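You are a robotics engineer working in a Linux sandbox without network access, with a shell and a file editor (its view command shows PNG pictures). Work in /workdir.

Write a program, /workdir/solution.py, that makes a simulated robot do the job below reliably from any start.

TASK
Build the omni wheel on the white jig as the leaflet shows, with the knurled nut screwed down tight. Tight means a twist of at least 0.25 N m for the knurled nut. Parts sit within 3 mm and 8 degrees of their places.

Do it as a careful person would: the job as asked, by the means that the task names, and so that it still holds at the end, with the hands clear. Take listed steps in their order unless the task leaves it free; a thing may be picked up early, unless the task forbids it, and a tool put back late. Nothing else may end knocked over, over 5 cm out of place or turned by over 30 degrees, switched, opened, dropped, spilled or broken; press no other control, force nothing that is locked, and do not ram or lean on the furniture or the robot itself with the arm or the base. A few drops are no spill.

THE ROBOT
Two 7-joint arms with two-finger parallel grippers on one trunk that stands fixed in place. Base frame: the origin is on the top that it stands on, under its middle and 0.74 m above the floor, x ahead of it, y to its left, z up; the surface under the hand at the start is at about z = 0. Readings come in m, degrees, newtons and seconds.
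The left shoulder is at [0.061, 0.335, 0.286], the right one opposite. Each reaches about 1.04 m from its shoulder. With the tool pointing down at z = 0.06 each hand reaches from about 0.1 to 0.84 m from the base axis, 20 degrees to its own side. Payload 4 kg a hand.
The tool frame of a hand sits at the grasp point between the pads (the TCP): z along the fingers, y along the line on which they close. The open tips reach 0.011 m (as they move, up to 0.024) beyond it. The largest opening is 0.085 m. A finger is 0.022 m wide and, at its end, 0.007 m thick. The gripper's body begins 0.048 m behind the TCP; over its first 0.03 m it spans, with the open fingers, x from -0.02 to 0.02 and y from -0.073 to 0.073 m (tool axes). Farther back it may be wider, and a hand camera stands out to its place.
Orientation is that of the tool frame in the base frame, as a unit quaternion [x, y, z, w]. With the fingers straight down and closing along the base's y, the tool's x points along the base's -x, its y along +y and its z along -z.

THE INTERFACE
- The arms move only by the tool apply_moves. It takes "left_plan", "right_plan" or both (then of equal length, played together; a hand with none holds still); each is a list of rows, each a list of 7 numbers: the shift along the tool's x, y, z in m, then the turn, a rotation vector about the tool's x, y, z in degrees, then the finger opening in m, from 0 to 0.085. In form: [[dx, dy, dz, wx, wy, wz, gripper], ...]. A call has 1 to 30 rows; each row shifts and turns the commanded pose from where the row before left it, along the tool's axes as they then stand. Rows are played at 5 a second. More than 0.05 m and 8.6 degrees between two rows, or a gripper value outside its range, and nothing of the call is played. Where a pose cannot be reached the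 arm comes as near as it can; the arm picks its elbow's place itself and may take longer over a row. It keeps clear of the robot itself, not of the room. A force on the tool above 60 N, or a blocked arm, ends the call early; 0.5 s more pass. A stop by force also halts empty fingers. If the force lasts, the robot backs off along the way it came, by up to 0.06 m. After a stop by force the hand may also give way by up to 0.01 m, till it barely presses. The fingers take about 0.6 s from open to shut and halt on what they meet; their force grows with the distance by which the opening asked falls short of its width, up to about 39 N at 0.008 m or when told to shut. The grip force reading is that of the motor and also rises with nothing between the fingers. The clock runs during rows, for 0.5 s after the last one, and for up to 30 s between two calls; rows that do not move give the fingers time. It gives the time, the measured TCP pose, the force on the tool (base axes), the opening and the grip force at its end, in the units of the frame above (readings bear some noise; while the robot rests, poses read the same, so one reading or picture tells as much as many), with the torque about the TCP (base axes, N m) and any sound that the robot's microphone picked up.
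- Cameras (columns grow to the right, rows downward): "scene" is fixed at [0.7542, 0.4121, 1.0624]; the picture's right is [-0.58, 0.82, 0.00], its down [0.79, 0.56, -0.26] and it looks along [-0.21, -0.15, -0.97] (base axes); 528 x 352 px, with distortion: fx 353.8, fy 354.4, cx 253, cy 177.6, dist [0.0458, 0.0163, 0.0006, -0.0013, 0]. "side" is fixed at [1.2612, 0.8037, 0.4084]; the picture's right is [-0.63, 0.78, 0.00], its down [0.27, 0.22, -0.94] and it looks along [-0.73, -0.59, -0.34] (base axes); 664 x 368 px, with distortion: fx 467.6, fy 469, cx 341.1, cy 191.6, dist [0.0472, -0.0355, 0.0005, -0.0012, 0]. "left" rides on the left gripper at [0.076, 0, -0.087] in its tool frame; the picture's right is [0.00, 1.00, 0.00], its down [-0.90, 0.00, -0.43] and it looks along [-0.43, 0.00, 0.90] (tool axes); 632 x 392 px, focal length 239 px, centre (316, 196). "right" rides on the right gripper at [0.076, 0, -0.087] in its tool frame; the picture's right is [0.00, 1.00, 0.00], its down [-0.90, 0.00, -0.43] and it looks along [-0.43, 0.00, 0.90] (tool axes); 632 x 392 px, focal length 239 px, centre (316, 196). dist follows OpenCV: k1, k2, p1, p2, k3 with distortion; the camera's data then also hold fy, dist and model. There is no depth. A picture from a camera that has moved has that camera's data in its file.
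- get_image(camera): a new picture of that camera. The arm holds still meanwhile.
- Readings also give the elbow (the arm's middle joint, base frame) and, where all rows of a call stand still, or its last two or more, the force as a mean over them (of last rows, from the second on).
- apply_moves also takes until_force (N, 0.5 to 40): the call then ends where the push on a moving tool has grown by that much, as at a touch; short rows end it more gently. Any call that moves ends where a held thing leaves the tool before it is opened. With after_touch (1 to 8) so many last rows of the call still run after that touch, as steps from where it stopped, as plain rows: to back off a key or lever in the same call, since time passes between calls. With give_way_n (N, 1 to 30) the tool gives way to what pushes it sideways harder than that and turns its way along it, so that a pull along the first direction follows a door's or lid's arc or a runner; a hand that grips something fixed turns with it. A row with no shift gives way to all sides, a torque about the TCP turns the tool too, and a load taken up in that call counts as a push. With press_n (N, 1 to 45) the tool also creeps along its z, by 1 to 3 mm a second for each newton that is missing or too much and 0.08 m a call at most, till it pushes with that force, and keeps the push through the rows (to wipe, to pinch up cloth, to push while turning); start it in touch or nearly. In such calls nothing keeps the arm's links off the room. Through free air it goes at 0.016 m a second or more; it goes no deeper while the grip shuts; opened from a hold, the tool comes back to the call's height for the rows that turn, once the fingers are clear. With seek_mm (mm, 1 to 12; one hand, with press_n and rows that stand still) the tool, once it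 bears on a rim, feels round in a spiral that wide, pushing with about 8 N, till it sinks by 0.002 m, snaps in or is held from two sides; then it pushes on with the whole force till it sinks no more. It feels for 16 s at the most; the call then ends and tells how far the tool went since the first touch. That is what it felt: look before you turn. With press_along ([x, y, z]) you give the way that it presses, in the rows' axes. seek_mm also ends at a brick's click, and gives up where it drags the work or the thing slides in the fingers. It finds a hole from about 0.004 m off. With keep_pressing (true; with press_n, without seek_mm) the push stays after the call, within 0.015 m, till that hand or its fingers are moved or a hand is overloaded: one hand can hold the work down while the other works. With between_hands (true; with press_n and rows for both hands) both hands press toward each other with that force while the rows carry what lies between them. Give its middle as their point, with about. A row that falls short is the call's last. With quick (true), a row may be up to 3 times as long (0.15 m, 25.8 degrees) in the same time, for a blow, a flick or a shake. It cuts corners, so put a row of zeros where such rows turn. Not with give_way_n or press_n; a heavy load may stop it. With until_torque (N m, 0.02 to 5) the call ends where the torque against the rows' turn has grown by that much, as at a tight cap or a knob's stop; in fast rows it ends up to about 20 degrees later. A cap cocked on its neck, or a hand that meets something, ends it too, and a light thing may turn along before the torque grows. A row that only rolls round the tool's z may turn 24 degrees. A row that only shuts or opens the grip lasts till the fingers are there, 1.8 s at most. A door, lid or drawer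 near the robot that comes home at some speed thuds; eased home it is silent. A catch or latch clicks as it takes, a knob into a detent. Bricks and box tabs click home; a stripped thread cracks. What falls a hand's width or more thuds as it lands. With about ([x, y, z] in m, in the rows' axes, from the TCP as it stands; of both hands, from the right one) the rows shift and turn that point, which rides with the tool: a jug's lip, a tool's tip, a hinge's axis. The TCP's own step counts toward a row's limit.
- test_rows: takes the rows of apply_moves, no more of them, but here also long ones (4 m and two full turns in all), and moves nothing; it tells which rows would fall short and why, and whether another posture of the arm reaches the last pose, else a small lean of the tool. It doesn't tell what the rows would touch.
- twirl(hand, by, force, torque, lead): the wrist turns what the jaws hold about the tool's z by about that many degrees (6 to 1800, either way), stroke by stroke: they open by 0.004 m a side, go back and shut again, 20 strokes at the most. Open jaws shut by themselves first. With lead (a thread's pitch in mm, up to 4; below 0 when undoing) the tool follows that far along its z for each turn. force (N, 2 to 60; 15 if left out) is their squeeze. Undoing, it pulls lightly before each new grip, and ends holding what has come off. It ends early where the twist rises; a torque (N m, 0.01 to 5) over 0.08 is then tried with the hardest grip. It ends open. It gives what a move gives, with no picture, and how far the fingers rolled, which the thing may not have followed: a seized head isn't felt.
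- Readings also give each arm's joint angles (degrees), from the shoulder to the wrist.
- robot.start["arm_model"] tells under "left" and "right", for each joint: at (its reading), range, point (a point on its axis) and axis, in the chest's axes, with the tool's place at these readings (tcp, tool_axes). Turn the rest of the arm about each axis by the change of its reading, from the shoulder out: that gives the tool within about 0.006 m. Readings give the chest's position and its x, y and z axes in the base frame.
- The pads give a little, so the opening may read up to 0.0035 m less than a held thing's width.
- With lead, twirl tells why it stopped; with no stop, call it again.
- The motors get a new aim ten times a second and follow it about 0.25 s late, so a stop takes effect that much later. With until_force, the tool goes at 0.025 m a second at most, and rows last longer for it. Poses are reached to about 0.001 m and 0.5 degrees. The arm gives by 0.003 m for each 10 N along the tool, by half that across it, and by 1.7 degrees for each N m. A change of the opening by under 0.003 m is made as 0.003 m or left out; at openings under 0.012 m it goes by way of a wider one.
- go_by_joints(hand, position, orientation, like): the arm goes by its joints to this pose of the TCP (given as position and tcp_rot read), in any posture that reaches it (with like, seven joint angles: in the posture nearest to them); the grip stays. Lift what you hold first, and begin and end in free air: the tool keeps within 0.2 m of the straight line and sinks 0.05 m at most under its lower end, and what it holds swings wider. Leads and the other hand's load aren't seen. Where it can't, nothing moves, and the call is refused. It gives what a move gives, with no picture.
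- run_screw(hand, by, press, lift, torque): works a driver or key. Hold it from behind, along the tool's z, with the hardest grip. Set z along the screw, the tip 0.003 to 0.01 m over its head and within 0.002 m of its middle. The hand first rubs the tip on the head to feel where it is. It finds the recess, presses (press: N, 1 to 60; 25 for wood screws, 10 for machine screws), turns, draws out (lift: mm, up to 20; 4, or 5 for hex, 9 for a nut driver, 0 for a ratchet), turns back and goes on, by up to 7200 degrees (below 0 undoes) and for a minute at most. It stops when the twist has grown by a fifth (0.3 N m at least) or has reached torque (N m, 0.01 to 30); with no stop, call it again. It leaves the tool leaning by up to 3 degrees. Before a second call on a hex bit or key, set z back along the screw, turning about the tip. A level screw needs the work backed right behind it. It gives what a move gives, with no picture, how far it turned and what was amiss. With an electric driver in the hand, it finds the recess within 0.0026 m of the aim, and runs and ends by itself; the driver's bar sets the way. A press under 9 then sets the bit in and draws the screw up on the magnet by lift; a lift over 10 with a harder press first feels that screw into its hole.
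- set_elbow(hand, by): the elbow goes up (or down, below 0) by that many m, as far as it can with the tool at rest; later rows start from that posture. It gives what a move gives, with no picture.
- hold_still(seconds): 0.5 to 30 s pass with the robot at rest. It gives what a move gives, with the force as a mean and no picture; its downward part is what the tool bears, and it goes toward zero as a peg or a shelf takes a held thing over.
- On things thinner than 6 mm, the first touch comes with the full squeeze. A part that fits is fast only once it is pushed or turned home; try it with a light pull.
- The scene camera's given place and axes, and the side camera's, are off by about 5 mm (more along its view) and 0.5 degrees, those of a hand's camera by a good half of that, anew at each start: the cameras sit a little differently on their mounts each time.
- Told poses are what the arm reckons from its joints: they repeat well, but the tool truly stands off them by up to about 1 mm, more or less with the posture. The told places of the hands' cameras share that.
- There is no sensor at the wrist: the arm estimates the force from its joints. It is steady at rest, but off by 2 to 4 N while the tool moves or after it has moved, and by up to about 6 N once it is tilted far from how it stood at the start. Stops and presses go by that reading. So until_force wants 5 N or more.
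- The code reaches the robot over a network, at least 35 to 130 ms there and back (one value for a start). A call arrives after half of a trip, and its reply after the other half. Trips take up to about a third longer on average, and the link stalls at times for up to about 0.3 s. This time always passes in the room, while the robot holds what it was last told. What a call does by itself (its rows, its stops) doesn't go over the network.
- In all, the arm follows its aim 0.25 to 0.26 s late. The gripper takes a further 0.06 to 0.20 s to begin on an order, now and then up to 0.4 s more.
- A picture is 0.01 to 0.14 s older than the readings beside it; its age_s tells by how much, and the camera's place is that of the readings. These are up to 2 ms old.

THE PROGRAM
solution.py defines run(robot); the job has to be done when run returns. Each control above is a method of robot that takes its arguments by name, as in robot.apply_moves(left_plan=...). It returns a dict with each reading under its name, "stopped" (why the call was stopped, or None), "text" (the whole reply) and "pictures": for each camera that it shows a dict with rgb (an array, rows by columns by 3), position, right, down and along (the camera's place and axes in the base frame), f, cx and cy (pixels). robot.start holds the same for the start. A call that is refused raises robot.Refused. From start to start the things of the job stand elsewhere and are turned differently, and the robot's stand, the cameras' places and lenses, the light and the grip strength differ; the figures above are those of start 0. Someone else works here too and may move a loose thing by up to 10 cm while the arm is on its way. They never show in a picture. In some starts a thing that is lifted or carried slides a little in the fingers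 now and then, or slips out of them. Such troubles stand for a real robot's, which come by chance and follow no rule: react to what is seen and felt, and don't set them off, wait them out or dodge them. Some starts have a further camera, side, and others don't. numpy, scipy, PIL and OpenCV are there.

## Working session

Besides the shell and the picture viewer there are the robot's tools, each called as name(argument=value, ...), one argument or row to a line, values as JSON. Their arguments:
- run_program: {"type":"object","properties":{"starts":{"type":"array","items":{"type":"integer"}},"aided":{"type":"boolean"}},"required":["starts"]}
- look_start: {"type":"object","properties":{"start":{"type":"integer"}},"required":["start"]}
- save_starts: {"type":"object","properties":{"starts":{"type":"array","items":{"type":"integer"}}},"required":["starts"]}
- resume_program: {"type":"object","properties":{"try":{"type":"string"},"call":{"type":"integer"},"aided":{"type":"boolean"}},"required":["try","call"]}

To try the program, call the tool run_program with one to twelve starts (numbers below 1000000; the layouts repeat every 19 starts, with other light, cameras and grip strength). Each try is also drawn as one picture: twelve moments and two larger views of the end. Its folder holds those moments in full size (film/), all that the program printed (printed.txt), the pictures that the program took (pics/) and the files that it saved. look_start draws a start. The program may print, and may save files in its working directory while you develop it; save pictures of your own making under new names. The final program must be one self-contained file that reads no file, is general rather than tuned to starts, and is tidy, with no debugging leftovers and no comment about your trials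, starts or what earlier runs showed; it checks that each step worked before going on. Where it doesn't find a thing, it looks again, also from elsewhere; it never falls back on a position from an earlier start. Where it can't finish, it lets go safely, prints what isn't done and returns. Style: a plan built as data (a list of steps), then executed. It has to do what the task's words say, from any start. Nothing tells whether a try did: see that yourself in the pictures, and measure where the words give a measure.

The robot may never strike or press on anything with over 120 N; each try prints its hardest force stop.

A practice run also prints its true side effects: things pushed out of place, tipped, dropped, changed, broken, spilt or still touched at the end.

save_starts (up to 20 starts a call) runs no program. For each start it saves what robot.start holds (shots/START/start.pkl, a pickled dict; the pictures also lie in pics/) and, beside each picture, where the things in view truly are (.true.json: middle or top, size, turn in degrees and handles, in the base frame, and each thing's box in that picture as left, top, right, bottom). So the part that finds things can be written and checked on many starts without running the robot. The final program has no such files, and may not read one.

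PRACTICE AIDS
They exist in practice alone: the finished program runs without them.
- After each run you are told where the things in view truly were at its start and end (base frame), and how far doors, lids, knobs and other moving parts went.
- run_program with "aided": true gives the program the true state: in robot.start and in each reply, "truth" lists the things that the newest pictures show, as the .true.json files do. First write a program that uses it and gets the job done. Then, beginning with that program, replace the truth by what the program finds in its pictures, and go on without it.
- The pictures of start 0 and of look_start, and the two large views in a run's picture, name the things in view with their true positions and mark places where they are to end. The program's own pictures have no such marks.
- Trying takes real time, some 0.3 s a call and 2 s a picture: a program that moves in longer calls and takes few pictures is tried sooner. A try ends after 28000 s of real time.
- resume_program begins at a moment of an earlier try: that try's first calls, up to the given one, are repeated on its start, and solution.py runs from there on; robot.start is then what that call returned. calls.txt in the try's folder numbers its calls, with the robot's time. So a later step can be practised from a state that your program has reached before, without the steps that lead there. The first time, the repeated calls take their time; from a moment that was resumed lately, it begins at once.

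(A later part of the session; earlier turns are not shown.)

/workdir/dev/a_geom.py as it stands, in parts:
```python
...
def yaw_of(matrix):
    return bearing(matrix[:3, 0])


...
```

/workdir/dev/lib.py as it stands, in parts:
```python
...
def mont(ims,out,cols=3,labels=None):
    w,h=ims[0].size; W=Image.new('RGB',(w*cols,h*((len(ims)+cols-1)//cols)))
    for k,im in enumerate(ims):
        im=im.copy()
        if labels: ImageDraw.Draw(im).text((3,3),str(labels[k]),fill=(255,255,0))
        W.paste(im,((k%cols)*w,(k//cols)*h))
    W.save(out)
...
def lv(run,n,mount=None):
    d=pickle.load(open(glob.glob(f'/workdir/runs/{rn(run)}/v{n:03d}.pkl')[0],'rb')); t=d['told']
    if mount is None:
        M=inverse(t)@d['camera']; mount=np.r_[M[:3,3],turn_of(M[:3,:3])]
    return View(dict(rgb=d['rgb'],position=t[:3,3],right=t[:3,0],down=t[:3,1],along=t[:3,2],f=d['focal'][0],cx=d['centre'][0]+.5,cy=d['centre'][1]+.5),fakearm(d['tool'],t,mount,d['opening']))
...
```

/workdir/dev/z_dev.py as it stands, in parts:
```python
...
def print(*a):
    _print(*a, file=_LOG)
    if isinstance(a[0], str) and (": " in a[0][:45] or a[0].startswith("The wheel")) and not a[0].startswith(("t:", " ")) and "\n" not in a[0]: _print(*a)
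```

run_program(
  starts=[100,102,104,106,108,109,113,117],
)

```text
start 100: the program ran to its end; ended at 668 s after 394 calls; force stops 0; side effects: none; picture: runs/013_start100/film.png
truly, at the start (base frame, m): hub plate middle [0.635, 0.216, 0.031], turned 6.0 degrees; middle plate middle [0.842, 0.153, 0.013], turned -12.0 degrees; cover plate middle [0.783, 0.32, 0.004], turned 86.0 degrees; thrust washer middle [0.538, 0.072, 0.004], turned -147.0 degrees; wheel roller middle [0.365, 0.259, 0.018], turned 180.0 degrees; wheel roller middle [0.312, 0.259, 0.018], turned 180.0 degrees; wheel roller middle [0.261, 0.259, 0.018], turned 180.0 degrees; wheel roller middle [0.208, 0.259, 0.018], turned 180.0 degrees; wheel roller middle [0.156, 0.259, 0.018], turned 180.0 degrees; wheel roller middle [0.365, 0.175, 0.018], turned 180.0 degrees; wheel roller middle [0.312, 0.175, 0.018], turned 180.0 degrees; wheel roller middle [0.261, 0.175, 0.018], turned 180.0 degrees; wheel roller middle [0.208, 0.175, 0.018], turned 180.0 degrees; wheel roller middle [0.156, 0.175, 0.018], turned 180.0 degrees; knurled nut middle [0.979, 0.093, 0.007], turned -172.0 degrees; leaflet middle [0.549, -0.173, 0.133], turned 175.0 degrees
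truly, at the end (base frame, m): hub plate middle [0.503, 0.201, 0.051], turned 34.0 degrees; middle plate middle [0.505, 0.202, 0.044], turned -38.0 degrees; cover plate middle [0.505, 0.204, 0.06], turned 106.0 degrees; thrust washer middle [0.505, 0.201, 0.068], turned -144.0 degrees; wheel roller middle [0.491, 0.25, 0.028], turned -74.0 degrees; wheel roller middle [0.488, 0.154, 0.028], turned -110.0 degrees; wheel roller middle [0.522, 0.249, 0.053], turned -110.0 degrees; wheel roller middle [0.464, 0.174, 0.053], turned 34.0 degrees; wheel roller middle [0.556, 0.2, 0.053], turned 178.0 degrees; wheel roller middle [0.547, 0.23, 0.028], turned -146.0 degrees; wheel roller middle [0.455, 0.204, 0.028], turned 178.0 degrees; wheel roller middle [0.545, 0.17, 0.028], turned 142.0 degrees; wheel roller middle [0.466, 0.233, 0.053], turned -38.0 degrees; wheel roller middle [0.519, 0.153, 0.053], turned -74.0 degrees; knurled nut middle [0.505, 0.202, 0.079], turned -59.0 degrees; leaflet middle [0.549, -0.173, 0.133], turned 175.0 degrees
The wheel is built and its nut is tight.

start 102: the program ran to its end; ended at 671 s after 397 calls; force stops 0; side effects: none; picture: runs/013_start102/film.png
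truly, at the start (base frame, m): hub plate middle [0.413, -0.312, 0.031], turned -61.0 degrees; middle plate middle [0.416, -0.117, 0.013], turned 86.0 degrees; cover plate middle [0.006, -0.162, 0.004], turned -140.0 degrees; thrust washer middle [0.215, -0.333, 0.004], turned -114.0 degrees; wheel roller middle [0.636, -0.259, 0.018], turned 0.0 degrees; wheel roller middle [0.689, -0.259, 0.018], turned 0.0 degrees; wheel roller middle [0.74, -0.259, 0.018], turned 0.0 degrees; wheel roller middle [0.793, -0.259, 0.018], turned 0.0 degrees; wheel roller middle [0.845, -0.259, 0.018], turned 0.0 degrees; wheel roller middle [0.636, -0.175, 0.018], turned 0.0 degrees; wheel roller middle [0.689, -0.175, 0.018], turned 0.0 degrees; wheel roller middle [0.74, -0.175, 0.018], turned 0.0 degrees; wheel roller middle [0.793, -0.175, 0.018], turned 0.0 degrees; wheel roller middle [0.845, -0.175, 0.018], turned 0.0 degrees; knurled nut middle [0.16, -0.074, 0.007], turned -54.0 degrees; leaflet middle [0.463, 0.094, 0.133], turned -2.0 degrees
truly, at the end (base frame, m): hub plate middle [0.495, -0.2, 0.051], turned -72.0 degrees; middle plate middle [0.495, -0.202, 0.044], turned 71.0 degrees; cover plate middle [0.494, -0.2, 0.06], turned 143.0 degrees; thrust washer middle [0.496, -0.202, 0.068], turned -116.0 degrees; wheel roller middle [0.511, -0.154, 0.028], turned -109.0 degrees; wheel roller middle [0.454, -0.231, 0.028], turned -145.0 degrees; wheel roller middle [0.537, -0.173, 0.053], turned 35.0 degrees; wheel roller middle [0.445, -0.201, 0.053], turned -1.0 degrees; wheel roller middle [0.536, -0.232, 0.053], turned 143.0 degrees; wheel roller middle [0.545, -0.202, 0.028], turned -1.0 degrees; wheel roller middle [0.454, -0.171, 0.028], turned 144.0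 degrees; wheel roller middle [0.511, -0.25, 0.028], turned 107.0 degrees; wheel roller middle [0.481, -0.154, 0.053], turned 107.0 degrees; wheel roller middle [0.479, -0.249, 0.053], turned -109.0 degrees; knurled nut middle [0.495, -0.202, 0.079], turned 74.0 degrees; leaflet middle [0.463, 0.094, 0.133], turned -2.0 degrees
The wheel is built and its nut is tight.

start 104: the program ran to its end; ended at 873 s after 430 calls; force stops 0; side effects: none; picture: runs/013_start104/film.png
truly, at the start (base frame, m): hub plate middle [0.552, 0.298, 0.031], turned 125.0 degrees; middle plate middle [0.554, 0.104, 0.013], turned 144.0 degrees; cover plate middle [0.881, 0.071, 0.004], turned -172.0 degrees; thrust washer middle [0.715, 0.081, 0.004], turned -119.0 degrees; wheel roller middle [0.365, 0.259, 0.018], turned 180.0 degrees; wheel roller middle [0.312, 0.259, 0.018], turned 180.0 degrees; wheel roller middle [0.261, 0.259, 0.018], turned 180.0 degrees; wheel roller middle [0.208, 0.259, 0.018], turned 180.0 degrees; wheel roller middle [0.156, 0.259, 0.018], turned 180.0 degrees; wheel roller middle [0.365, 0.175, 0.018], turned 180.0 degrees; wheel roller middle [0.312, 0.175, 0.018], turned 180.0 degrees; wheel roller middle [0.261, 0.175, 0.018], turned 180.0 degrees; wheel roller middle [0.208, 0.175, 0.018], turned 180.0 degrees; wheel roller middle [0.156, 0.175, 0.018], turned 180.0 degrees; knurled nut middle [0.975, 0.208, 0.007], turned 95.0 degrees; leaflet middle [0.525, -0.152, 0.133], turned -171.0 degrees
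truly, at the end (base frame, m): hub plate middle [0.506, 0.2, 0.051], turned 107.0 degrees; middle plate middle [0.505, 0.202, 0.044], turned 179.0 degrees; cover plate middle [0.503, 0.202, 0.06], turned 179.0 degrees; thrust washer middle [0.505, 0.202, 0.068], turned -118.0 degrees; wheel roller middle [0.49, 0.25, 0.028], turned -73.0 degrees; wheel roller middle [0.489, 0.155, 0.028], turned -109.0 degrees; wheel roller middle [0.522, 0.249, 0.053], turned -109.0 degrees; wheel roller middle [0.464, 0.173, 0.053], turned 35.0 degrees; wheel roller middle [0.555, 0.2, 0.053], turned 179.0 degrees; wheel roller middle [0.546, 0.23, 0.028], turned -145.0 degrees; wheel roller middle [0.455, 0.203, 0.028], turned 179.0 degrees; wheel roller middle [0.545, 0.171, 0.028], turned 143.0 degrees; wheel roller middle [0.465, 0.232, 0.053], turned -37.0 degrees; wheel roller middle [0.52, 0.154, 0.053], turned -73.0 degrees; knurled nut middle [0.505, 0.202, 0.079], turned -151.0 degrees; leaflet middle [0.525, -0.152, 0.133], turned -171.0 degrees
hub plate on the jig: the fingers met something beside the middle
hub plate on the jig: the hand didn't get where it was sent
The wheel is built and its nut is tight.

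start 106: the program ran to its end; ended at 717 s after 413 calls; force stops 0; side effects: none; picture: runs/013_start106/film.png
truly, at the start (base frame, m): hub plate middle [0.625, 0.295, 0.031], turned 40.0 degrees; middle plate middle [0.725, 0.096, 0.013], turned 173.0 degrees; cover plate middle [0.85, 0.252, 0.004], turned -96.0 degrees; thrust washer middle [0.979, 0.174, 0.004], turned -42.0 degrees; wheel roller middle [0.365, 0.259, 0.018], turned 180.0 degrees; wheel roller middle [0.312, 0.259, 0.018], turned 180.0 degrees; wheel roller middle [0.261, 0.259, 0.018], turned 180.0 degrees; wheel roller middle [0.208, 0.259, 0.018], turned 180.0 degrees; wheel roller middle [0.156, 0.259, 0.018], turned 180.0 degrees; wheel roller middle [0.365, 0.175, 0.018], turned 180.0 degrees; wheel roller middle [0.312, 0.175, 0.018], turned 180.0 degrees; wheel roller middle [0.261, 0.175, 0.018], turned 180.0 degrees; wheel roller middle [0.208, 0.175, 0.018], turned 180.0 degrees; wheel roller middle [0.156, 0.175, 0.018], turned 180.0 degrees; knurled nut middle [0.974, 0.335, 0.007], turned -178.0 degrees; leaflet middle [0.472, -0.179, 0.133], turned -176.0 degrees
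truly, at the end (base frame, m): hub plate middle [0.504, 0.201, 0.051], turned 35.0 degrees; middle plate middle [0.505, 0.202, 0.044], turned 179.0 degrees; cover plate middle [0.504, 0.2, 0.06], turned -109.0 degrees; thrust washer middle [0.505, 0.202, 0.068], turned -38.0 degrees; wheel roller middle [0.49, 0.25, 0.028], turned -73.0 degrees; wheel roller middle [0.489, 0.154, 0.028], turned -109.0 degrees; wheel roller middle [0.522, 0.249, 0.053], turned -109.0 degrees; wheel roller middle [0.464, 0.173, 0.053], turned 35.0 degrees; wheel roller middle [0.555, 0.201, 0.053], turned 179.0 degrees; wheel roller middle [0.546, 0.231, 0.028], turned -145.0 degrees; wheel roller middle [0.455, 0.203, 0.028], turned 179.0 degrees; wheel roller middle [0.545, 0.172, 0.028], turned 143.0 degrees; wheel roller middle [0.466, 0.232, 0.053], turned -37.0 degrees; wheel roller middle [0.52, 0.154, 0.053], turned -73.0 degrees; knurled nut middle [0.505, 0.202, 0.079], turned -51.0 degrees; leaflet middle [0.472, -0.179, 0.133], turned -176.0 degrees
hub plate on the jig: the hub isn't where it was
The wheel is built and its nut is tight.

start 108: the program ran to its end; ended at 662 s after 386 calls; force stops 0; side effects: none; picture: runs/013_start108/film.png
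truly, at the start (base frame, m): hub plate middle [0.559, 0.294, 0.031], turned -67.0 degrees; middle plate middle [0.752, 0.318, 0.013], turned 147.0 degrees; cover plate middle [0.95, 0.169, 0.004], turned -29.0 degrees; thrust washer middle [0.542, 0.12, 0.004], turned 124.0 degrees; wheel roller middle [0.365, 0.259, 0.018], turned 180.0 degrees; wheel roller middle [0.312, 0.259, 0.018], turned 180.0 degrees; wheel roller middle [0.261, 0.259, 0.018], turned 180.0 degrees; wheel roller middle [0.208, 0.259, 0.018], turned 180.0 degrees; wheel roller middle [0.156, 0.259, 0.018], turned 180.0 degrees; wheel roller middle [0.365, 0.175, 0.018], turned 180.0 degrees; wheel roller middle [0.312, 0.175, 0.018], turned 180.0 degrees; wheel roller middle [0.261, 0.175, 0.018], turned 180.0 degrees; wheel roller middle [0.208, 0.175, 0.018], turned 180.0 degrees; wheel roller middle [0.156, 0.175, 0.018], turned 180.0 degrees; knurled nut middle [0.788, -0.059, 0.007], turned 102.0 degrees; leaflet middle [0.494, -0.047, 0.133], turned -173.0 degrees
truly, at the end (base frame, m): hub plate middle [0.504, 0.203, 0.051], turned -37.0 degrees; middle plate middle [0.506, 0.202, 0.044], turned 179.0 degrees; cover plate middle [0.507, 0.201, 0.06], turned -37.0 degrees; thrust washer middle [0.506, 0.202, 0.068], turned 128.0 degrees; wheel roller middle [0.49, 0.25, 0.028], turned -73.0 degrees; wheel roller middle [0.489, 0.154, 0.028], turned -109.0 degrees; wheel roller middle [0.522, 0.249, 0.053], turned -109.0 degrees; wheel roller middle [0.465, 0.173, 0.053], turned 35.0 degrees; wheel roller middle [0.556, 0.201, 0.053], turned 179.0 degrees; wheel roller middle [0.546, 0.231, 0.028], turned -145.0 degrees; wheel roller middle [0.455, 0.202, 0.028], turned 179.0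 degrees; wheel roller middle [0.546, 0.172, 0.028], turned 143.0 degrees; wheel roller middle [0.465, 0.232, 0.053], turned -37.0 degrees; wheel roller middle [0.521, 0.154, 0.053], turned -73.0 degrees; knurled nut middle [0.505, 0.202, 0.079], turned -119.0 degrees; leaflet middle [0.494, -0.047, 0.133], turned -173.0 degrees
nut started on the stud: there is no free way
The wheel is built and its nut is tight.

start 109: the program ran to its end; ended at 709 s after 414 calls; force stops 0; side effects: none; picture: runs/013_start109/film.png
truly, at the start (base frame, m): hub plate middle [0.583, 0.274, 0.031], turned -127.0 degrees; middle plate middle [0.73, 0.038, 0.013], turned -6.0 degrees; cover plate middle [0.788, 0.257, 0.004], turned 63.0 degrees; thrust washer middle [0.951, 0.2, 0.004], turned -111.0 degrees; wheel roller middle [0.365, 0.259, 0.018], turned 180.0 degrees; wheel roller middle [0.312, 0.259, 0.018], turned 180.0 degrees; wheel roller middle [0.261, 0.259, 0.018], turned 180.0 degrees; wheel roller middle [0.208, 0.259, 0.018], turned 180.0 degrees; wheel roller middle [0.156, 0.259, 0.018], turned 180.0 degrees; wheel roller middle [0.365, 0.175, 0.018], turned 180.0 degrees; wheel roller middle [0.312, 0.175, 0.018], turned 180.0 degrees; wheel roller middle [0.261, 0.175, 0.018], turned 180.0 degrees; wheel roller middle [0.208, 0.175, 0.018], turned 180.0 degrees; wheel roller middle [0.156, 0.175, 0.018], turned 180.0 degrees; knurled nut middle [1.01, 0.292, 0.007], turned -164.0 degrees; leaflet middle [0.397, -0.102, 0.133], turned 165.0 degrees
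truly, at the end (base frame, m): hub plate middle [0.506, 0.204, 0.051], turned -109.0 degrees; middle plate middle [0.505, 0.202, 0.044], turned -37.0 degrees; cover plate middle [0.507, 0.203, 0.06], turned 35.0 degrees; thrust washer middle [0.506, 0.202, 0.068], turned -108.0 degrees; wheel roller middle [0.491, 0.25, 0.028], turned -73.0 degrees; wheel roller middle [0.489, 0.155, 0.028], turned -109.0 degrees; wheel roller middle [0.522, 0.249, 0.053], turned -109.0 degrees; wheel roller middle [0.464, 0.173, 0.053], turned 34.0 degrees; wheel roller middle [0.555, 0.2, 0.053], turned 179.0 degrees; wheel roller middle [0.546, 0.231, 0.028], turned -145.0 degrees; wheel roller middle [0.454, 0.203, 0.028], turned 178.0 degrees; wheel roller middle [0.545, 0.172, 0.028], turned 143.0 degrees; wheel roller middle [0.465, 0.232, 0.053], turned -37.0 degrees; wheel roller middle [0.519, 0.154, 0.053], turned -73.0 degrees; knurled nut middle [0.505, 0.202, 0.079], turned -35.0 degrees; leaflet middle [0.397, -0.102, 0.133], turned 165.0 degrees
The wheel is built and its nut is tight.

start 113: the program ran to its end; ended at 696 s after 411 calls; force stops 0; side effects: none; picture: runs/013_start113/film.png
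truly, at the start (base frame, m): hub plate middle [0.657, 0.302, 0.031], turned 22.0 degrees; middle plate middle [0.527, 0.084, 0.013], turned 46.0 degrees; cover plate middle [0.805, 0.108, 0.004], turned -80.0 degrees; thrust washer middle [0.992, 0.121, 0.004], turned 18.0 degrees; wheel roller middle [0.365, 0.259, 0.018], turned 180.0 degrees; wheel roller middle [0.312, 0.259, 0.018], turned 180.0 degrees; wheel roller middle [0.261, 0.259, 0.018], turned 180.0 degrees; wheel roller middle [0.208, 0.259, 0.018], turned 180.0 degrees; wheel roller middle [0.156, 0.259, 0.018], turned 180.0 degrees; wheel roller middle [0.365, 0.175, 0.018], turned 180.0 degrees; wheel roller middle [0.312, 0.175, 0.018], turned 180.0 degrees; wheel roller middle [0.261, 0.175, 0.018], turned 180.0 degrees; wheel roller middle [0.208, 0.175, 0.018], turned 180.0 degrees; wheel roller middle [0.156, 0.175, 0.018], turned 180.0 degrees; knurled nut middle [0.964, 0.247, 0.007], turned 32.0 degrees; leaflet middle [0.436, -0.158, 0.133], turned -178.0 degrees
truly, at the end (base frame, m): hub plate middle [0.503, 0.201, 0.051], turned 34.0 degrees; middle plate middle [0.505, 0.202, 0.044], turned 107.0 degrees; cover plate middle [0.504, 0.2, 0.06], turned -110.0 degrees; thrust washer middle [0.505, 0.202, 0.068], turned 23.0 degrees; wheel roller middle [0.491, 0.251, 0.028], turned -73.0 degrees; wheel roller middle [0.488, 0.154, 0.028], turned -109.0 degrees; wheel roller middle [0.522, 0.25, 0.053], turned -109.0 degrees; wheel roller middle [0.464, 0.174, 0.053], turned 35.0 degrees; wheel roller middle [0.555, 0.201, 0.053], turned 179.0 degrees; wheel roller middle [0.546, 0.23, 0.028], turned -146.0 degrees; wheel roller middle [0.455, 0.203, 0.028], turned 178.0 degrees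; wheel roller middle [0.545, 0.171, 0.028], turned 142.0 degrees; wheel roller middle [0.465, 0.233, 0.053], turned -37.0 degrees; wheel roller middle [0.519, 0.154, 0.053], turned -73.0 degrees; knurled nut middle [0.505, 0.202, 0.079], turned 122.0 degrees; leaflet middle [0.436, -0.158, 0.133], turned -178.0 degrees
The wheel is built and its nut is tight.

start 117: the program ran to its end; ended at 710 s after 424 calls; force stops 0; side effects: none; picture: runs/013_start117/film.png
truly, at the start (base frame, m): hub plate middle [0.237, -0.143, 0.031], turned 112.0 degrees; middle plate middle [0.488, -0.077, 0.013], turned -155.0 degrees; cover plate middle [0.252, -0.309, 0.004], turned -82.0 degrees; thrust washer middle [0.461, -0.293, 0.004], turned 56.0 degrees; wheel roller middle [0.636, -0.259, 0.018], turned 0.0 degrees; wheel roller middle [0.689, -0.259, 0.018], turned 0.0 degrees; wheel roller middle [0.74, -0.259, 0.018], turned 0.0 degrees; wheel roller middle [0.793, -0.259, 0.018], turned 0.0 degrees; wheel roller middle [0.845, -0.259, 0.018], turned 0.0 degrees; wheel roller middle [0.636, -0.175, 0.018], turned 0.0 degrees; wheel roller middle [0.689, -0.175, 0.018], turned 0.0 degrees; wheel roller middle [0.74, -0.175, 0.018], turned 0.0 degrees; wheel roller middle [0.793, -0.175, 0.018], turned 0.0 degrees; wheel roller middle [0.845, -0.175, 0.018], turned 0.0 degrees; knurled nut middle [0.077, -0.169, 0.007], turned -2.0 degrees; leaflet middle [0.514, 0.158, 0.133], turned -1.0 degrees
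truly, at the end (base frame, m): hub plate middle [0.497, -0.203, 0.051], turned 142.0 degrees; middle plate middle [0.495, -0.202, 0.044], turned -146.0 degrees; cover plate middle [0.496, -0.204, 0.06], turned -74.0 degrees; thrust washer middle [0.496, -0.202, 0.068], turned 55.0 degrees; wheel roller middle [0.512, -0.155, 0.028], turned -110.0 degrees; wheel roller middle [0.454, -0.23, 0.028], turned -146.0 degrees; wheel roller middle [0.537, -0.173, 0.053], turned 34.0 degrees; wheel roller middle [0.445, -0.2, 0.053], turned -2.0 degrees; wheel roller middle [0.535, -0.232, 0.053], turned 142.0 degrees; wheel roller middle [0.546, -0.203, 0.028], turned -1.0 degrees; wheel roller middle [0.455, -0.171, 0.028], turned 142.0 degrees; wheel roller middle [0.51, -0.25, 0.028], turned 106.0 degrees; wheel roller middle [0.481, -0.154, 0.053], turned -74.0 degrees; wheel roller middle [0.479, -0.249, 0.053], turned -110.0 degrees; knurled nut middle [0.495, -0.202, 0.079], turned 80.0 degrees; leaflet middle [0.514, 0.158, 0.133], turned -1.0 degrees
nut started on the stud: the part slipped out of the fingers
The wheel is built and its nut is tight.
```

```bash
cd /workdir; sed -n '/STEP hub/,/STEP roller 1/p' runs/013_start104/log.txt | grep -v "   id \|^leaflet" | cut -c1-170 | head -50; grep -h "twirl" runs/013_start104/log.txt | cut -c1-220
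```

```text
STEP hub plate on the jig 30.8
  v10 measure middle [554.4 104.2  -0.1] yaw 0.3 d [ 0.   0.7 -0.1  0.   0.   0.1] q 0.72 n 1484
    down 0.008  err [ 0.2 -0.3  0.1] F [0.6, 0.0, 1.9] w 0.0705 t 39.9 
    down 0.0  err [-0.2 -0.2  5.2] F [-2.6, -1.2, 9.6] w 0.0724 t 40.9 
hub plate on the jig: the fingers met something beside the middle
  snap v11
  v12 measure hub [507.5 202.1  20.3] yaw 38.3 d [ 1.7 -1.1  0.3  0.3 -0.8  2.3] q 0.21 n 664
      rejected
hub plate on the jig: the hand didn't get where it was sent
  snap v13
  v14 measure hub [504.9 200.8  19.9] yaw 39.5 d [-0.8 -0.7 -0.1  0.4 -0.1  3.5] q 0.14 n 1114
      rejected
  v15 measure hub [505.2 201.8  19.8] yaw 36.8 d [ 0.1 -0.1 -0.2  0.3  0.1  0.7] q 0.11 n 1098
      rejected
  v16 measure hub [507.7 200.7  21. ] yaw 35.7 d [ 1.2 -2.   1.  -0.4 -0.5 -0.3] q 0.14 n 1125
      rejected
  v17 measure hub [506.8 202.8  19.6] yaw 35.1 d [ 1.8 -0.3 -0.4  0.5 -0.4 -0.9] q 0.13 n 1066
      rejected
survey [] [('nut', 975, 208, 0, 0), ('roller', 261, 260, 18, 2), ('washer', 715, 81, 0, 0), ('roller', 365, 258, 18, 177), ('roller', 208, 259, 18, 3), ('roller', 312, 26
  v21 measure middle [519.3  64.   -0.4] yaw 75.5 d [-0.5  0.2 -0.4  0.   0.  -0.1] q 0.73 n 1582
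    down 0.008  err [-0.3  0.6  0. ] F [-0.9, 0.0, 0.4] w 0.0705 t 80.3 
    down 0.0  err [ 0.4  0.2 -0.5] F [-0.1, 0.2, -0.2] w 0.0705 t 81.3 
    gripped middle (0,) err [ 0.2 -0.  -0.4] F [-0.6, -0.4, 1.7] w 0.046 t 83.0 [  28   48   -5   87    5   45 -110]
  v22 held middle [519.4  39.8  39.7] yaw 73.5 d [-0.6  0.4 -0.2 -0.5  0.2 -0.1] q 0.72 n 1179
  v22 wide middle [519.3  39.8  39.7] yaw 73.4 d [-0.7  0.4 -0.2  0.   0.2  0.1] q 0.70 n 1182
    lower 7  err [0.3 0.  0.2] F [-0.3, 0.3, -1.5] w 0.046 t 88.9 
    lower 3  err [ 0.7 -0.3 -0.2] F [0.2, -0.7, -1.4] w 0.046 t 90.0 
    lower 0  err [-0.  -0.3  0.4] F [0.8, -0.2, 0.3] w 0.046 t 91.0 
    let go middle  err [-0.  -0.3  0.3] F [1.3, 0.2, 1.0] w 0.0543 t 92.1 [  30   50   -6   83    6   48 -111]
  v23 measure hub [550.5 299.2  -0.4] yaw 53.6 d [ 0.   0.6 -0.4  0.   0.   0. ] q 0.79 n 1090
    down 0.008  err [ 0.5  0.1 -0. ] F [0.5, 0.3, 2.1] w 0.0485 t 99.5 
    down 0.0  err [0.3 0.1 0.2] F [-0.3, -0.1, 0.7] w 0.0488 t 100.5 
    gripped hub (0,) err [0.3 0.1 0.3] F [-1.3, -0.1, 0.9] w 0.0293 t 101.8 [ -1  43  -7  96   7  41 -81]
  v24 held hub [504.5 201.2  44.6] yaw 35.7 d [ 0.1  0.2  0.1 -0.1 -0.   0. ] q 0.78 n 766
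  v24 wide hub [504.5 201.2  44.6] yaw 35.7 d [ 0.1  0.2  0.1  0.  -0.1  0.1] q 0.78 n 766
  v24 measure jig [504.9 201.4   0.3] yaw 36.0 d [-0.3 -0.   0.3  0.  -0.   0. ] q 0.79 n 171
    lower 6  err [0.2 0.1 0.1] F [-0.3, 0.5, -0.8] w 0.0293 t 109.0 
    lower 0  err [0.4 0.2 0.2] F [0.9, -0.2, 0.0] w 0.0293 t 110.1 
    let go hub  err [ 0.  -0.1  0.5] F [-1.5, 0.3, 0.7] w 0.0416 t 111.3 [  8  39 -12 101  11  41 -80]
  v25 measure hub [505.  201.4  19.6] yaw 35.9 d [-0.  -0.1 -0.7  0.1 -0.1 -0.1] q 0.80 n 1053
   seat miss [ 0.06 -0.05 -0.67]
STEP roller 1 in the hub plate 114.0
    twirl {'stopped': None, 't': 517.0, 'fingers rolled': 360.0, 'strokes': 3, 'left_force': [-1.3, 0.7, 2.8], 'left_grip_width': 0.0572}
    twirl {'stopped': None, 't': 587.7, 'fingers rolled': 820.0, 'strokes': 6, 'left_force': [0.1, -0.5, 1.4], 'left_grip_width': 0.0572}
    twirl {'stopped': None, 't': 659.5, 'fingers rolled': 820.0, 'strokes': 6, 'left_force': [-0.5, 0.7, 1.6], 'left_grip_width': 0.0572}
    twirl {'stopped': None, 't': 735.4, 'fingers rolled': 641.0, 'strokes': 6, 'left_force': [0.3, 1.1, 0.0], 'left_grip_width': 0.0557}
    twirl {'stopped': 'the twist at the wrist rose to the torque asked for', 't': 816.1, 'fingers rolled': 526.0, 'strokes': 7, 'left_force': [0.1, 0.4, 0.9], 'left_grip_width': 0.0564}
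    twirl {'stopped': 'the twist at the wrist rose to the torque asked for', 't': 866.7, 'fingers rolled': 174.0, 'strokes': 5, 'left_force': [-1.7, 1.2, -0.2], 'left_grip_width': 0.0572}
```

```bash
cd /workdir; for s in 100 102 104 106 108 109 113 117; do echo $s $(grep -c WIGGLE runs/013_start$s/log.txt) wig $(grep -c SLID runs/013_start$s/log.txt) slid $(grep -c rejected runs/013_start$s/log.txt) rej $(grep -h twirl runs/013_start$s/log.txt | sed -E "s/.*'stopped': (None|'the twist).*'fingers rolled': ([0-9.]+).*/\1:\2/; s/'the twist/STOP/; s/None://") $(grep "seat miss" runs/013_start$s/log.txt | tail -2 | cut -c13-); done; sed -n '/STEP nut sta/,/STEP nut scr/p' runs/013_start117/log.txt | grep -v "   id \|^leaflet" | cut -c1-170 | head -30;  sed -n '/STEP hub/,/STEP roller 1/p' runs/013_start106/log.txt | grep -v "   id \|^leaflet" | cut -c1-170 | head -16
```

```text
100 0 wig 0 slid 0 rej 360.0 820.0 820.0 STOP:31.0 STOP:11.0 [ 0.17 0.18 -0.3 ] [ 0.49 0.32 -0.91]
102 3 wig 0 slid 0 rej 360.0 820.0 820.0 STOP:21.0 STOP:8.0 [ 0.02 0.22 -0.16] [ 0.33 0.29 -0.07]
104 0 wig 0 slid 5 rej 360.0 820.0 820.0 641.0 STOP:526.0 STOP:174.0 [-0.2 0.64 -0.85] [-0.17 0.7 -0.61]
106 0 wig 0 slid 5 rej 360.0 820.0 820.0 STOP:47.0 STOP:29.0 [ 0.24 0.27 -1.4 ] [ 0.71 0.17 -1.14]
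108 0 wig 0 slid 4 rej 360.0 860.0 STOP:782.0 STOP:2.0 [-0.73 0.35 -0.34] [-0.02 0.72 -0.63]
109 3 wig 0 slid 0 rej 360.0 830.0 830.0 STOP:49.0 STOP:11.0 [-0.81 0.03 -1.18] [ 0.15 0.33 -1.23]
113 0 wig 0 slid 0 rej 360.0 820.0 820.0 STOP:42.0 STOP:2.0 [ 0.27 0.14 -0.69] [ 0.26 0.33 -0.71]
117 3 wig 1 slid 4 rej 360.0 830.0 830.0 STOP:41.0 STOP:2.0 [-0.98 0.17 -0.33] [-1.15 0.51 -0.96]
STEP nut started on the stud 415.8
  v56 measure nut [  77.1 -169.4   -0.2] yaw 0.0 d [-1.1  0.9 -0.2  0.   0.   0. ] q 0.51 n 136
    down 0.008  err [ 0.4 -0.4 -0.4] F [0.1, 0.9, 2.7] w 0.0541 t 421.6 
    down 0.0  err [-0.2 -0.5  0.1] F [0.4, 1.7, 1.4] w 0.0541 t 422.6 
    gripped nut (15,) err [-0.1 -0.2  0. ] F [0.9, 1.5, 0.9] w 0.0368 t 424.4 [ 73  33 -10 144  10  19 -17]
    stopped in row 3 (right hand): the held thing left the tool; the commanded pose is now the measured one [ 0.0785 -0.1654  0.0686] 0.0256 426.7
nut started on the stud: the part slipped out of the fingers
  snap v57
  v58 measure nut [ 495.3 -201.9   80.6] yaw 1.0 d [0. 0. 0. 0. 0. 0.] q 0.00 n 0
      rejected
  v59 measure nut [ 497.5 -200.7   79.7] yaw 0.9 d [ 2.3  1.1 -0.9 -0.   0.  -0.1] q 0.20 n 144
      rejected
  v60 measure nut [ 495.9 -204.1   79.8] yaw 0.9 d [ 0.6 -2.2 -0.8 -0.   0.  -0.1] q 0.25 n 143
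      rejected
  v61 measure nut [ 494.7 -200.5   80.1] yaw 1.0 d [-0.6  1.4 -0.5  0.   0.   0. ] q 0.18 n 143
      rejected
survey [] [('nut', 101, -176, 0, 0)]
  v65 measure nut [ 101.3 -175.2   -0.2] yaw 0.0 d [-0.1  1.  -0.2  0.   0.   0. ] q 0.50 n 133
  v66 measure nut [ 100.7 -176.1   -0.3] yaw 0.0 d [-0.6 -0.9 -0.2  0.   0.   0. ] q 0.50 n 136
    down 0.008  err [0.1 0.5 0.3] F [-0.4, -0.3, 2.5] w 0.0541 t 462.9 
    down 0.0  err [-0.1  0.8  0.8] F [-0.1, 1.0, 2.3] w 0.0541 t 463.8 
    gripped nut (18,) err [0.  1.  0.8] F [-0.4, 0.4, 2.0] w 0.0368 t 465.5 [ 59  36 -21 141  26  26 -28]
  v67 held nut [160.1 -80.8  39.1] yaw -7.1 d [-0.6  0.   1.6  0.1 -0.2 -0.1] q 0.68 n 87
  v67 wide nut [159.6 -82.   38.2] yaw -7.1 d [-1.4 -0.   2.8  0.  -1.  -0. ] q 0.69 n 93
    lower 7  err [ 0.2 -0.1 -0. ] F [-0.1, -0.4, 1.1] w 0.0368 t 471.8 
    lower 3  err [-0.6 -0.5 -0.1] F [0.6, -0.7, 0.8] w 0.0368 t 472.7 
    lower 0  err [-0.3  0.1  0.3] F [0.1, -0.2, 2.1] w 0.0368 t 473.7 
    let go nut  err [-0.1  0.1  0.3] F [-0.3, 0.4, 1.3] w 0.0472 t 474.8 [ 51  40 -23 121  21  42 -22]
  v68 measure nut [160.4 -78.5  -0.2] yaw -7.2 d [ 0.2  1.6 -0.2  0.   0.   0. ] q 0.45 n 140
    down 0.008  err [-0.7 -0.  -0.3] F [-0.8, 0.4, 1.1] w 0.0541 t 481.2 
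STEP hub plate on the jig 30.9
  v10 measure hub [618.8 294.9  -0. ] yaw 39.7 d [-6.8  3.8 -0.   0.   0.  -0.1] q 0.07 n 1086
      rejected
hub plate on the jig: the hub isn't where it was
  snap v11
  v12 measure hub [505.3 199.7  20. ] yaw 33.6 d [-1.1 -1.7  0.   0.   0.3 -2.5] q 0.08 n 848
      rejected
  v13 measure hub [504.4 202.2  19.8] yaw 34.8 d [-0.4  0.7 -0.2  0.1  0.3 -1.2] q 0.07 n 1110
      rejected
  v14 measure hub [505.5 199.7  20.1] yaw 31.9 d [-0.9 -1.8  0.1  0.1  0.4 -4.2] q 0.07 n 1141
      rejected
  v15 measure hub [504.6 200.5  19.2] yaw 38.4 d [-1.1 -0.8 -0.8  0.2  0.4  2.4] q 0.08 n 1088
      rejected
survey [] [('nut', 975, 336, 0, 0), ('roller', 313, 175, 18, -2), ('roller', 261, 261, 18, 2), ('roller', 261, 175, 18, -2), ('roller', 313, 261, 18, 2), ('roller', 208, 
  v19 measure hub [545.2 317.2  -0.6] yaw 33.6 d [-1.  -0.6 -0.6  0.   0.  -0.2] q 0.70 n 1096
    down 0.008  err [-0.4 -0.5 -0. ] F [1.3, 2.4, 2.7] w 0.0484 t 73.0 
```

```bash
cd /workdir; sed -n '/STEP nut sta/,$p' runs/013_start104/log.txt | grep "measure nut\|twirl" | cut -c1-140; sed -n 18,34p runs/013_start104/calls.txt | paste -sd' '; ls runs/013_start104/pics | head -40 | paste -sd' '; python3 - <<'E'
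import sys; sys.path.insert(0,'dev')
from lib import *
ims=[Image.fromarray(lv('013_start104',n).rgb.astype(np.uint8)) for n in (10,11,12,13)]
for n in (10,11,12,13,14): print(n,lv('013_start104',n).tool[:3,3], lv('013_start104',n).opening, yaw_of(lv('013_start104',n).tool))
mont(ims,'t.png',2,[10,11,12,13])
E
```

```text
  v67 measure nut [975.3 207.9  -0.1] yaw 0.0 d [ 0.  -0.6 -0.1  0.   0.   0. ] q 0.71 n 143
  v69 measure nut [730.2 204.9   0. ] yaw -3.1 d [ 0.2 -0.1  0.   0.   0.   0. ] q 0.62 n 139
    twirl {'stopped': None, 't': 517.0, 'fingers rolled': 360.0, 'strokes': 3, 'left_force': [-1.3, 0.7, 2.8], 'left_grip_width': 0.0572}
  v71 measure nut [505.1 201.8  79.6] yaw 35.3 d [-0.2  0.6 -0.8  0.2 -0.   0. ] q 0.64 n 138
  v72 measure nut [505.2 201.9  78.7] yaw 35.3 d [ 0.2  0.1 -1.   0.   0.   0. ] q 0.65 n 140
    twirl {'stopped': None, 't': 587.7, 'fingers rolled': 820.0, 'strokes': 6, 'left_force': [0.1, -0.5, 1.4], 'left_grip_width': 0.0572}
  v73 measure nut [505.7 202.1  74.1] yaw 35.3 d [ 0.5 -0.1 -1.3  0.   0.   0. ] q 0.64 n 131
    twirl {'stopped': None, 't': 659.5, 'fingers rolled': 820.0, 'strokes': 6, 'left_force': [-0.5, 0.7, 1.6], 'left_grip_width': 0.0572}
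  v74 measure nut [505.  202.   70.3] yaw 35.3 d [-0.6  0.3 -0.9  0.   0.   0. ] q 0.72 n 129
    twirl {'stopped': None, 't': 735.4, 'fingers rolled': 641.0, 'strokes': 6, 'left_force': [0.3, 1.1, 0.0], 'left_grip_width': 0.0557}
  v75 measure nut [504.9 201.8  70.7] yaw 35.3 d [-0.2 -0.2 -2.5  0.   0.   0. ] q 0.70 n 128
    twirl {'stopped': 'the twist at the wrist rose to the torque asked for', 't': 816.1, 'fingers rolled': 526.0, 'strokes': 7, 'left_force'
  v76 measure nut [504.8 201.8  70.8] yaw 35.3 d [-0.1  0.1 -2.2  0.   0.   0. ] q 0.70 n 128
    twirl {'stopped': 'the twist at the wrist rose to the torque asked for', 't': 866.7, 'fingers rolled': 174.0, 'strokes': 5, 'left_force'
  v77 measure nut [505.1 201.8  70.9] yaw 35.2 d [-0.2  0.7 -0.6 -0.  -0.  -0.1] q 0.71 n 127
18 27.4 s get_image 19 30.8 s apply_moves 20 30.8 s get_image 21 37.5 s apply_moves 22 37.6 s get_image 23 38.8 s apply_moves 24 39.9 s apply_moves 25 40.9 s apply_moves 26 40.9 s get_image 27 41.0 s get_image 28 42.4 s apply_moves 29 43.9 s apply_moves 30 44.0 s get_image 31 47.4 s apply_moves 32 47.5 s get_image 33 47.5 s get_image 34 49.1 s apply_moves
000_left.json 000_left.png 000_right.json 000_right.png 000_scene.json 000_scene.png 000_side.json 000_side.png 005_left.json 005_left.png 007_left.json 007_left.png 009_left.json 009_left.png 012_left.json 012_left.png 014_left.json 014_left.png 016_left.json 016_left.png 019_left.json 019_left.png 021_left.json 021_left.png 023_left.json 023_left.png 026_left.json 026_left.png 030_left.json 030_left.png 031_scene.json 031_scene.png 034_left.json 034_left.png 037_left.json 037_left.png 038_scene.json 038_scene.png 041_left.json 041_left.png
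10 [0.5505 0.0931 0.0947] 0.0705 -107.6586570900312
11 [0.551  0.0939 0.0395] 0.0724 -107.72627357582822
12 [0.5508 0.0949 0.1356] 0.0705 -107.6586570900312
13 [0.5053 0.2027 0.1146] 0.0851 -17.020670961080892
14 [0.5055 0.2027 0.1438] 0.0851 -17.134194577591163
```

View /workdir/t.png

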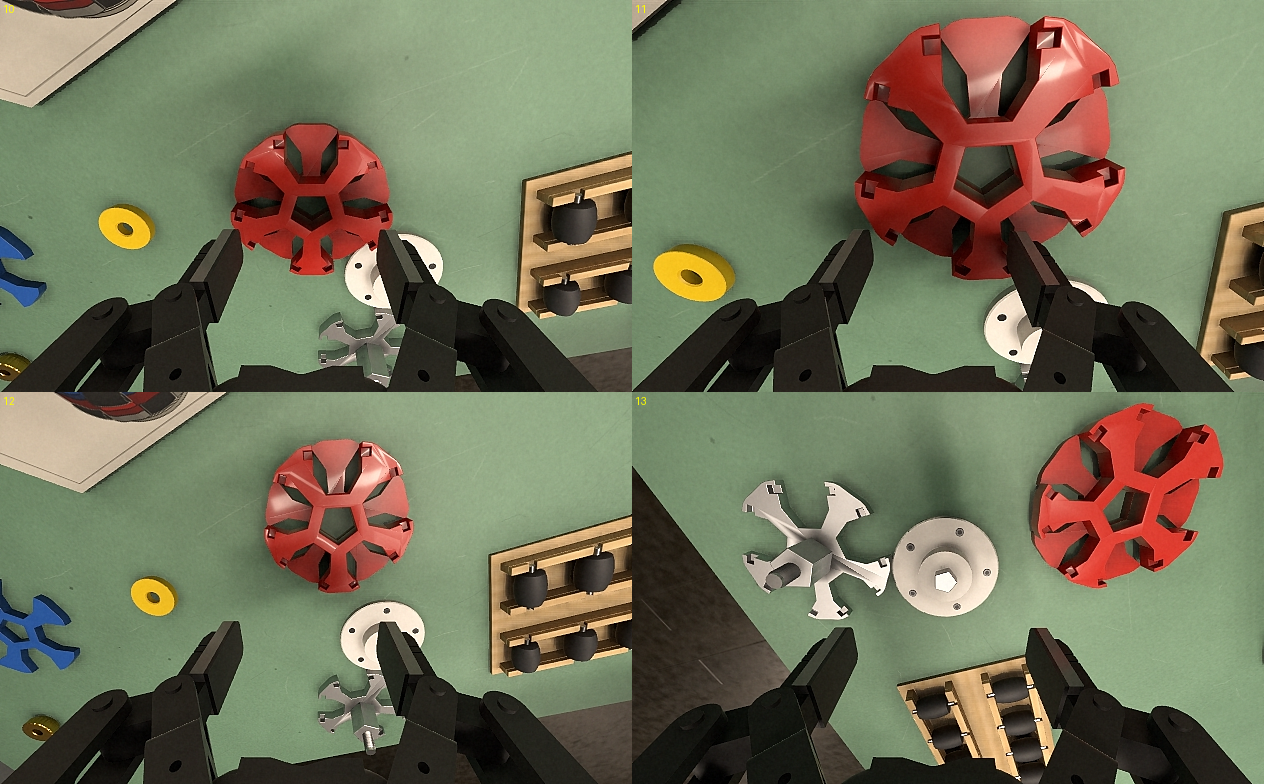

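```bash
cd /workdir; grep -n twirl runs/013_start104/calls.txt; cat > solution.py <<'E'
import numpy as np
from scipy.spatial.transform import Rotation
def run(robot):
    h='left'
    print(robot.start['text'][-700:])
    def go(rows,**k):
        r=robot.apply_moves(left_plan=rows,**k); return r
    def yaw(r): 
        x=Rotation.from_quat(r[h+'_tcp_rot']).as_matrix()[:,0]; return np.degrees(np.arctan2(x[1],x[0]))
    r=go([[0,0,0,0,0,0,0.0]]*4); print('grip',r[h+'_grip_width'],r[h+'_grip_force'],r[h+'_wrist_torque'],r[h+'_joint angles'][6])
    out=[]
    for step,n in ((-0.7,8),(-3,6),(-8,4),(0.7,3),(5,12),(3,20),(10,6)):
        line=[]
        for k in range(n):
            r=go([[0,0,0,0,0,step,0.0]]+[[0,0,0,0,0,0,0.0]]*3); line.append('%.0f:%.2f'%(yaw(r),r[h+'_wrist_torque'][2]))
        print(step,' '.join(line))
    r=go([[0,0,0,0,0,0,0.057]]*4); print('open',r[h+'_wrist_torque'])
    go([[0,0,-0.02,0,0,0,0.057]]*4)
E
```

```text
383:383 517.0 s twirl
392:392 587.7 s twirl
400:400 659.5 s twirl
408:408 735.4 s twirl
416:416 816.1 s twirl
424:424 866.7 s twirl
```

resume_program(
  try="013_start104",
  call=424,
)

```text
start 104: the program ran to its end; ended at 952 s after 62 calls; force stops 0; side effects: none; picture: runs/014_start104/film.png
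truly, at the start (base frame, m): hub plate middle [0.552, 0.298, 0.031], turned 125.0 degrees; middle plate middle [0.554, 0.104, 0.013], turned 144.0 degrees; cover plate middle [0.881, 0.071, 0.004], turned -172.0 degrees; thrust washer middle [0.715, 0.081, 0.004], turned -119.0 degrees; wheel roller middle [0.365, 0.259, 0.018], turned 180.0 degrees; wheel roller middle [0.312, 0.259, 0.018], turned 180.0 degrees; wheel roller middle [0.261, 0.259, 0.018], turned 180.0 degrees; wheel roller middle [0.208, 0.259, 0.018], turned 180.0 degrees; wheel roller middle [0.156, 0.259, 0.018], turned 180.0 degrees; wheel roller middle [0.365, 0.175, 0.018], turned 180.0 degrees; wheel roller middle [0.312, 0.175, 0.018], turned 180.0 degrees; wheel roller middle [0.261, 0.175, 0.018], turned 180.0 degrees; wheel roller middle [0.208, 0.175, 0.018], turned 180.0 degrees; wheel roller middle [0.156, 0.175, 0.018], turned 180.0 degrees; knurled nut middle [0.975, 0.208, 0.007], turned 95.0 degrees; leaflet middle [0.525, -0.152, 0.133], turned -171.0 degrees
truly, at the end (base frame, m): hub plate middle [0.506, 0.2, 0.051], turned 105.0 degrees; middle plate middle [0.505, 0.202, 0.044], turned 177.0 degrees; cover plate middle [0.503, 0.202, 0.06], turned 177.0 degrees; thrust washer middle [0.506, 0.202, 0.068], turned -119.0 degrees; wheel roller middle [0.492, 0.251, 0.028], turned -74.0 degrees; wheel roller middle [0.487, 0.155, 0.028], turned -111.0 degrees; wheel roller middle [0.523, 0.248, 0.053], turned -111.0 degrees; wheel roller middle [0.463, 0.174, 0.053], turned 33.0 degrees; wheel roller middle [0.555, 0.199, 0.053], turned 177.0 degrees; wheel roller middle [0.547, 0.229, 0.028], turned -147.0 degrees; wheel roller middle [0.455, 0.204, 0.028], turned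 177.0 degrees; wheel roller middle [0.544, 0.171, 0.028], turned 142.0 degrees; wheel roller middle [0.466, 0.233, 0.053], turned -39.0 degrees; wheel roller middle [0.518, 0.153, 0.053], turned -75.0 degrees; knurled nut middle [0.505, 0.202, 0.079], turned -154.0 degrees; leaflet middle [0.525, -0.152, 0.133], turned -171.0 degrees
que: [0.03, -0.27, 0.01]
left_grip_width: 0.0572
left_grip_force: 0.0
left_joint angles: [-5.3, 39.7, -33.2, 99.4, 27.7, 49.2, 80.7]
left_elbow: [0.3241, 0.361, 0.6119]
right_position: [0.3755, -0.1702, 0.4499]
right_tcp_rot: [0.0, 1.0, 0.0, 0.0]
right_force: [0.2, 0.4, -0.3]
right_mean force: [0.11, 0.53, -0.32]
right_wrist_torque: [-0.06, -0.17, -0.24]
right_grip_width: 0.0851
right_grip_force: 0.0
right_joint angles: [27.3, 6.0, 0.7, 73.9, -0.1, 100.1, 153.4]
right_elbow: [0.102, -0.315, 0.7041]
chest position: [0.0, -0.0001, 0.2858]
chest axes: [[1.0, 0.0, 0.0], [0.0, 1.0, 0.0], [0.0, 0.0, 1.0]]
fingers rolled: 174.0
strokes: 5
stopped: the twist at the wrist rose to the torque asked for
grip 0.038 21.9 [0.02, -0.32, -0.01] 80.7
-0.7 -121:0.03 -120:0.16 -119:0.06 -119:0.17 -118:0.19 -117:0.17 -117:0.07 -116:0.05
-3 -113:0.00 -110:0.09 -107:0.13 -104:0.09 -101:-0.24 -98:-0.44
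-8 -90:-0.09 -82:-0.16 -74:-0.22 -66:-0.06
0.7 -66:0.13 -67:0.25 -68:0.26
5 -73:0.02 -77:0.24 -82:0.30 -87:0.31 -92:0.34 -97:0.13 -103:0.16 -107:0.20 -112:0.43 -117:0.32 -122:0.31 -127:0.23
3 -130:0.21 -134:0.29 -137:0.11 -139:0.33 -142:0.38 -145:0.13 -148:0.28 -151:0.31 -154:0.45 -157:0.18 -160:0.28 -163:-0.05 -167:0.08 -169:0.37 -172:0.26 -175:0.21 -178:0.31 179:0.30 176:0.20 173:0.30
10 162:-0.02 153:0.35 143:0.35 132:-0.06 123:0.32 112:0.03
open [0.25, -0.23, -0.06]
```

```bash
cd /workdir; cat > solution.py <<'E'
import numpy as np
from scipy.spatial.transform import Rotation
def run(robot):
    h='left'
    def go(rows,**k):
        r=robot.apply_moves(left_plan=rows,**k); return r
    print([ (r['left_wrist_torque'][2],r['right_wrist_torque'][2]) for r in (robot.hold_still(seconds=0.5) for k in range(8))])
    print([ (r['left_wrist_torque'][2],r['right_wrist_torque'][2]) for r in (robot.hold_still(seconds=5) for k in range(4))])
    go([[0,0,0,0,0,-20,0.057]]*6)
    r=go([[0,0,0,0,0,0,0.0]]*4); print('grip',r[h+'_grip_width'],r[h+'_grip_force'],r[h+'_wrist_torque'],r[h+'_joint angles'][6])
    r=robot.hold_still(seconds=2); print('grip',r[h+'_grip_width'],r[h+'_grip_force'], list(r.keys()))
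    r=go([[0,0,0,0,0,24,0.0]]*8); print('rolled',r[h+'_grip_width'],r[h+'_grip_force'],r[h+'_wrist_torque'],r[h+'_joint angles'][6],r['stopped'])
    print([ (r['left_wrist_torque'][2]) for r in (robot.hold_still(seconds=0.5) for k in range(12))])
    r=go([[0,0,0,0,0,0,0.057]]*4)
    print([ (r['left_wrist_torque'][2]) for r in (robot.hold_still(seconds=0.5) for k in range(12))])
    go([[0,0,-0.02,0,0,0,0.057]]*4)
E
```

```text
(no output)
```

resume_program(
  try="013_start104",
  call=424,
)

```text
start 104: the program ran to its end; ended at 936 s after 42 calls; force stops 0; side effects: none; picture: runs/015_start104/film.png
truly, at the start (base frame, m): hub plate middle [0.552, 0.298, 0.031], turned 125.0 degrees; middle plate middle [0.554, 0.104, 0.013], turned 144.0 degrees; cover plate middle [0.881, 0.071, 0.004], turned -172.0 degrees; thrust washer middle [0.715, 0.081, 0.004], turned -119.0 degrees; wheel roller middle [0.365, 0.259, 0.018], turned 180.0 degrees; wheel roller middle [0.312, 0.259, 0.018], turned 180.0 degrees; wheel roller middle [0.261, 0.259, 0.018], turned 180.0 degrees; wheel roller middle [0.208, 0.259, 0.018], turned 180.0 degrees; wheel roller middle [0.156, 0.259, 0.018], turned 180.0 degrees; wheel roller middle [0.365, 0.175, 0.018], turned 180.0 degrees; wheel roller middle [0.312, 0.175, 0.018], turned 180.0 degrees; wheel roller middle [0.261, 0.175, 0.018], turned 180.0 degrees; wheel roller middle [0.208, 0.175, 0.018], turned 180.0 degrees; wheel roller middle [0.156, 0.175, 0.018], turned 180.0 degrees; knurled nut middle [0.975, 0.208, 0.007], turned 95.0 degrees; leaflet middle [0.525, -0.152, 0.133], turned -171.0 degrees
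truly, at the end (base frame, m): hub plate middle [0.506, 0.2, 0.051], turned 105.0 degrees; middle plate middle [0.505, 0.202, 0.044], turned 177.0 degrees; cover plate middle [0.503, 0.202, 0.06], turned 177.0 degrees; thrust washer middle [0.506, 0.202, 0.068], turned -119.0 degrees; wheel roller middle [0.491, 0.25, 0.028], turned -74.0 degrees; wheel roller middle [0.487, 0.155, 0.028], turned -111.0 degrees; wheel roller middle [0.522, 0.249, 0.053], turned -111.0 degrees; wheel roller middle [0.463, 0.174, 0.053], turned 33.0 degrees; wheel roller middle [0.555, 0.199, 0.053], turned 177.0 degrees; wheel roller middle [0.547, 0.229, 0.028], turned -147.0 degrees; wheel roller middle [0.455, 0.203, 0.028], turned 177.0 degrees; wheel roller middle [0.544, 0.17, 0.028], turned 141.0 degrees; wheel roller middle [0.466, 0.232, 0.053], turned -39.0 degrees; wheel roller middle [0.518, 0.153, 0.053], turned -75.0 degrees; knurled nut middle [0.505, 0.202, 0.079], turned -153.0 degrees; leaflet middle [0.525, -0.152, 0.133], turned -171.0 degrees
[(0.0, -0.24), (0.01, -0.24), (0.01, -0.24), (0.01, -0.24), (0.01, -0.25), (0.01, -0.25), (0.01, -0.24), (0.01, -0.24)]
[(0.01, -0.23), (0.01, -0.24), (0.02, -0.23), (0.01, -0.24)]
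grip 0.038 22.1 [0.06, -0.12, 0.0] 21.9
grip 0.038 21.5 ['stopped', 'text', 't', 'left_position', 'left_tcp_rot', 'left_force', 'left_mean force', 'left_wrist_torque', 'left_grip_width', 'left_grip_force', 'left_joint angles', 'left_elbow', 'right_position', 'right_tcp_rot', 'right_force', 'right_mean force', 'right_wrist_torque', 'right_grip_width', 'right_grip_force', 'right_joint angles', 'right_elbow', 'chest position', 'chest axes', 'pictures']
rolled 0.0372 21.7 [0.21, -0.07, 0.03] 124.1 None
[0.03, 0.04, 0.04, 0.05, 0.03, 0.04, 0.05, 0.05, 0.04, 0.05, 0.05, 0.04]
[0.02, 0.01, 0.01, 0.02, 0.01, 0.02, 0.02, 0.02, 0.02, 0.02, 0.02, 0.02]
```

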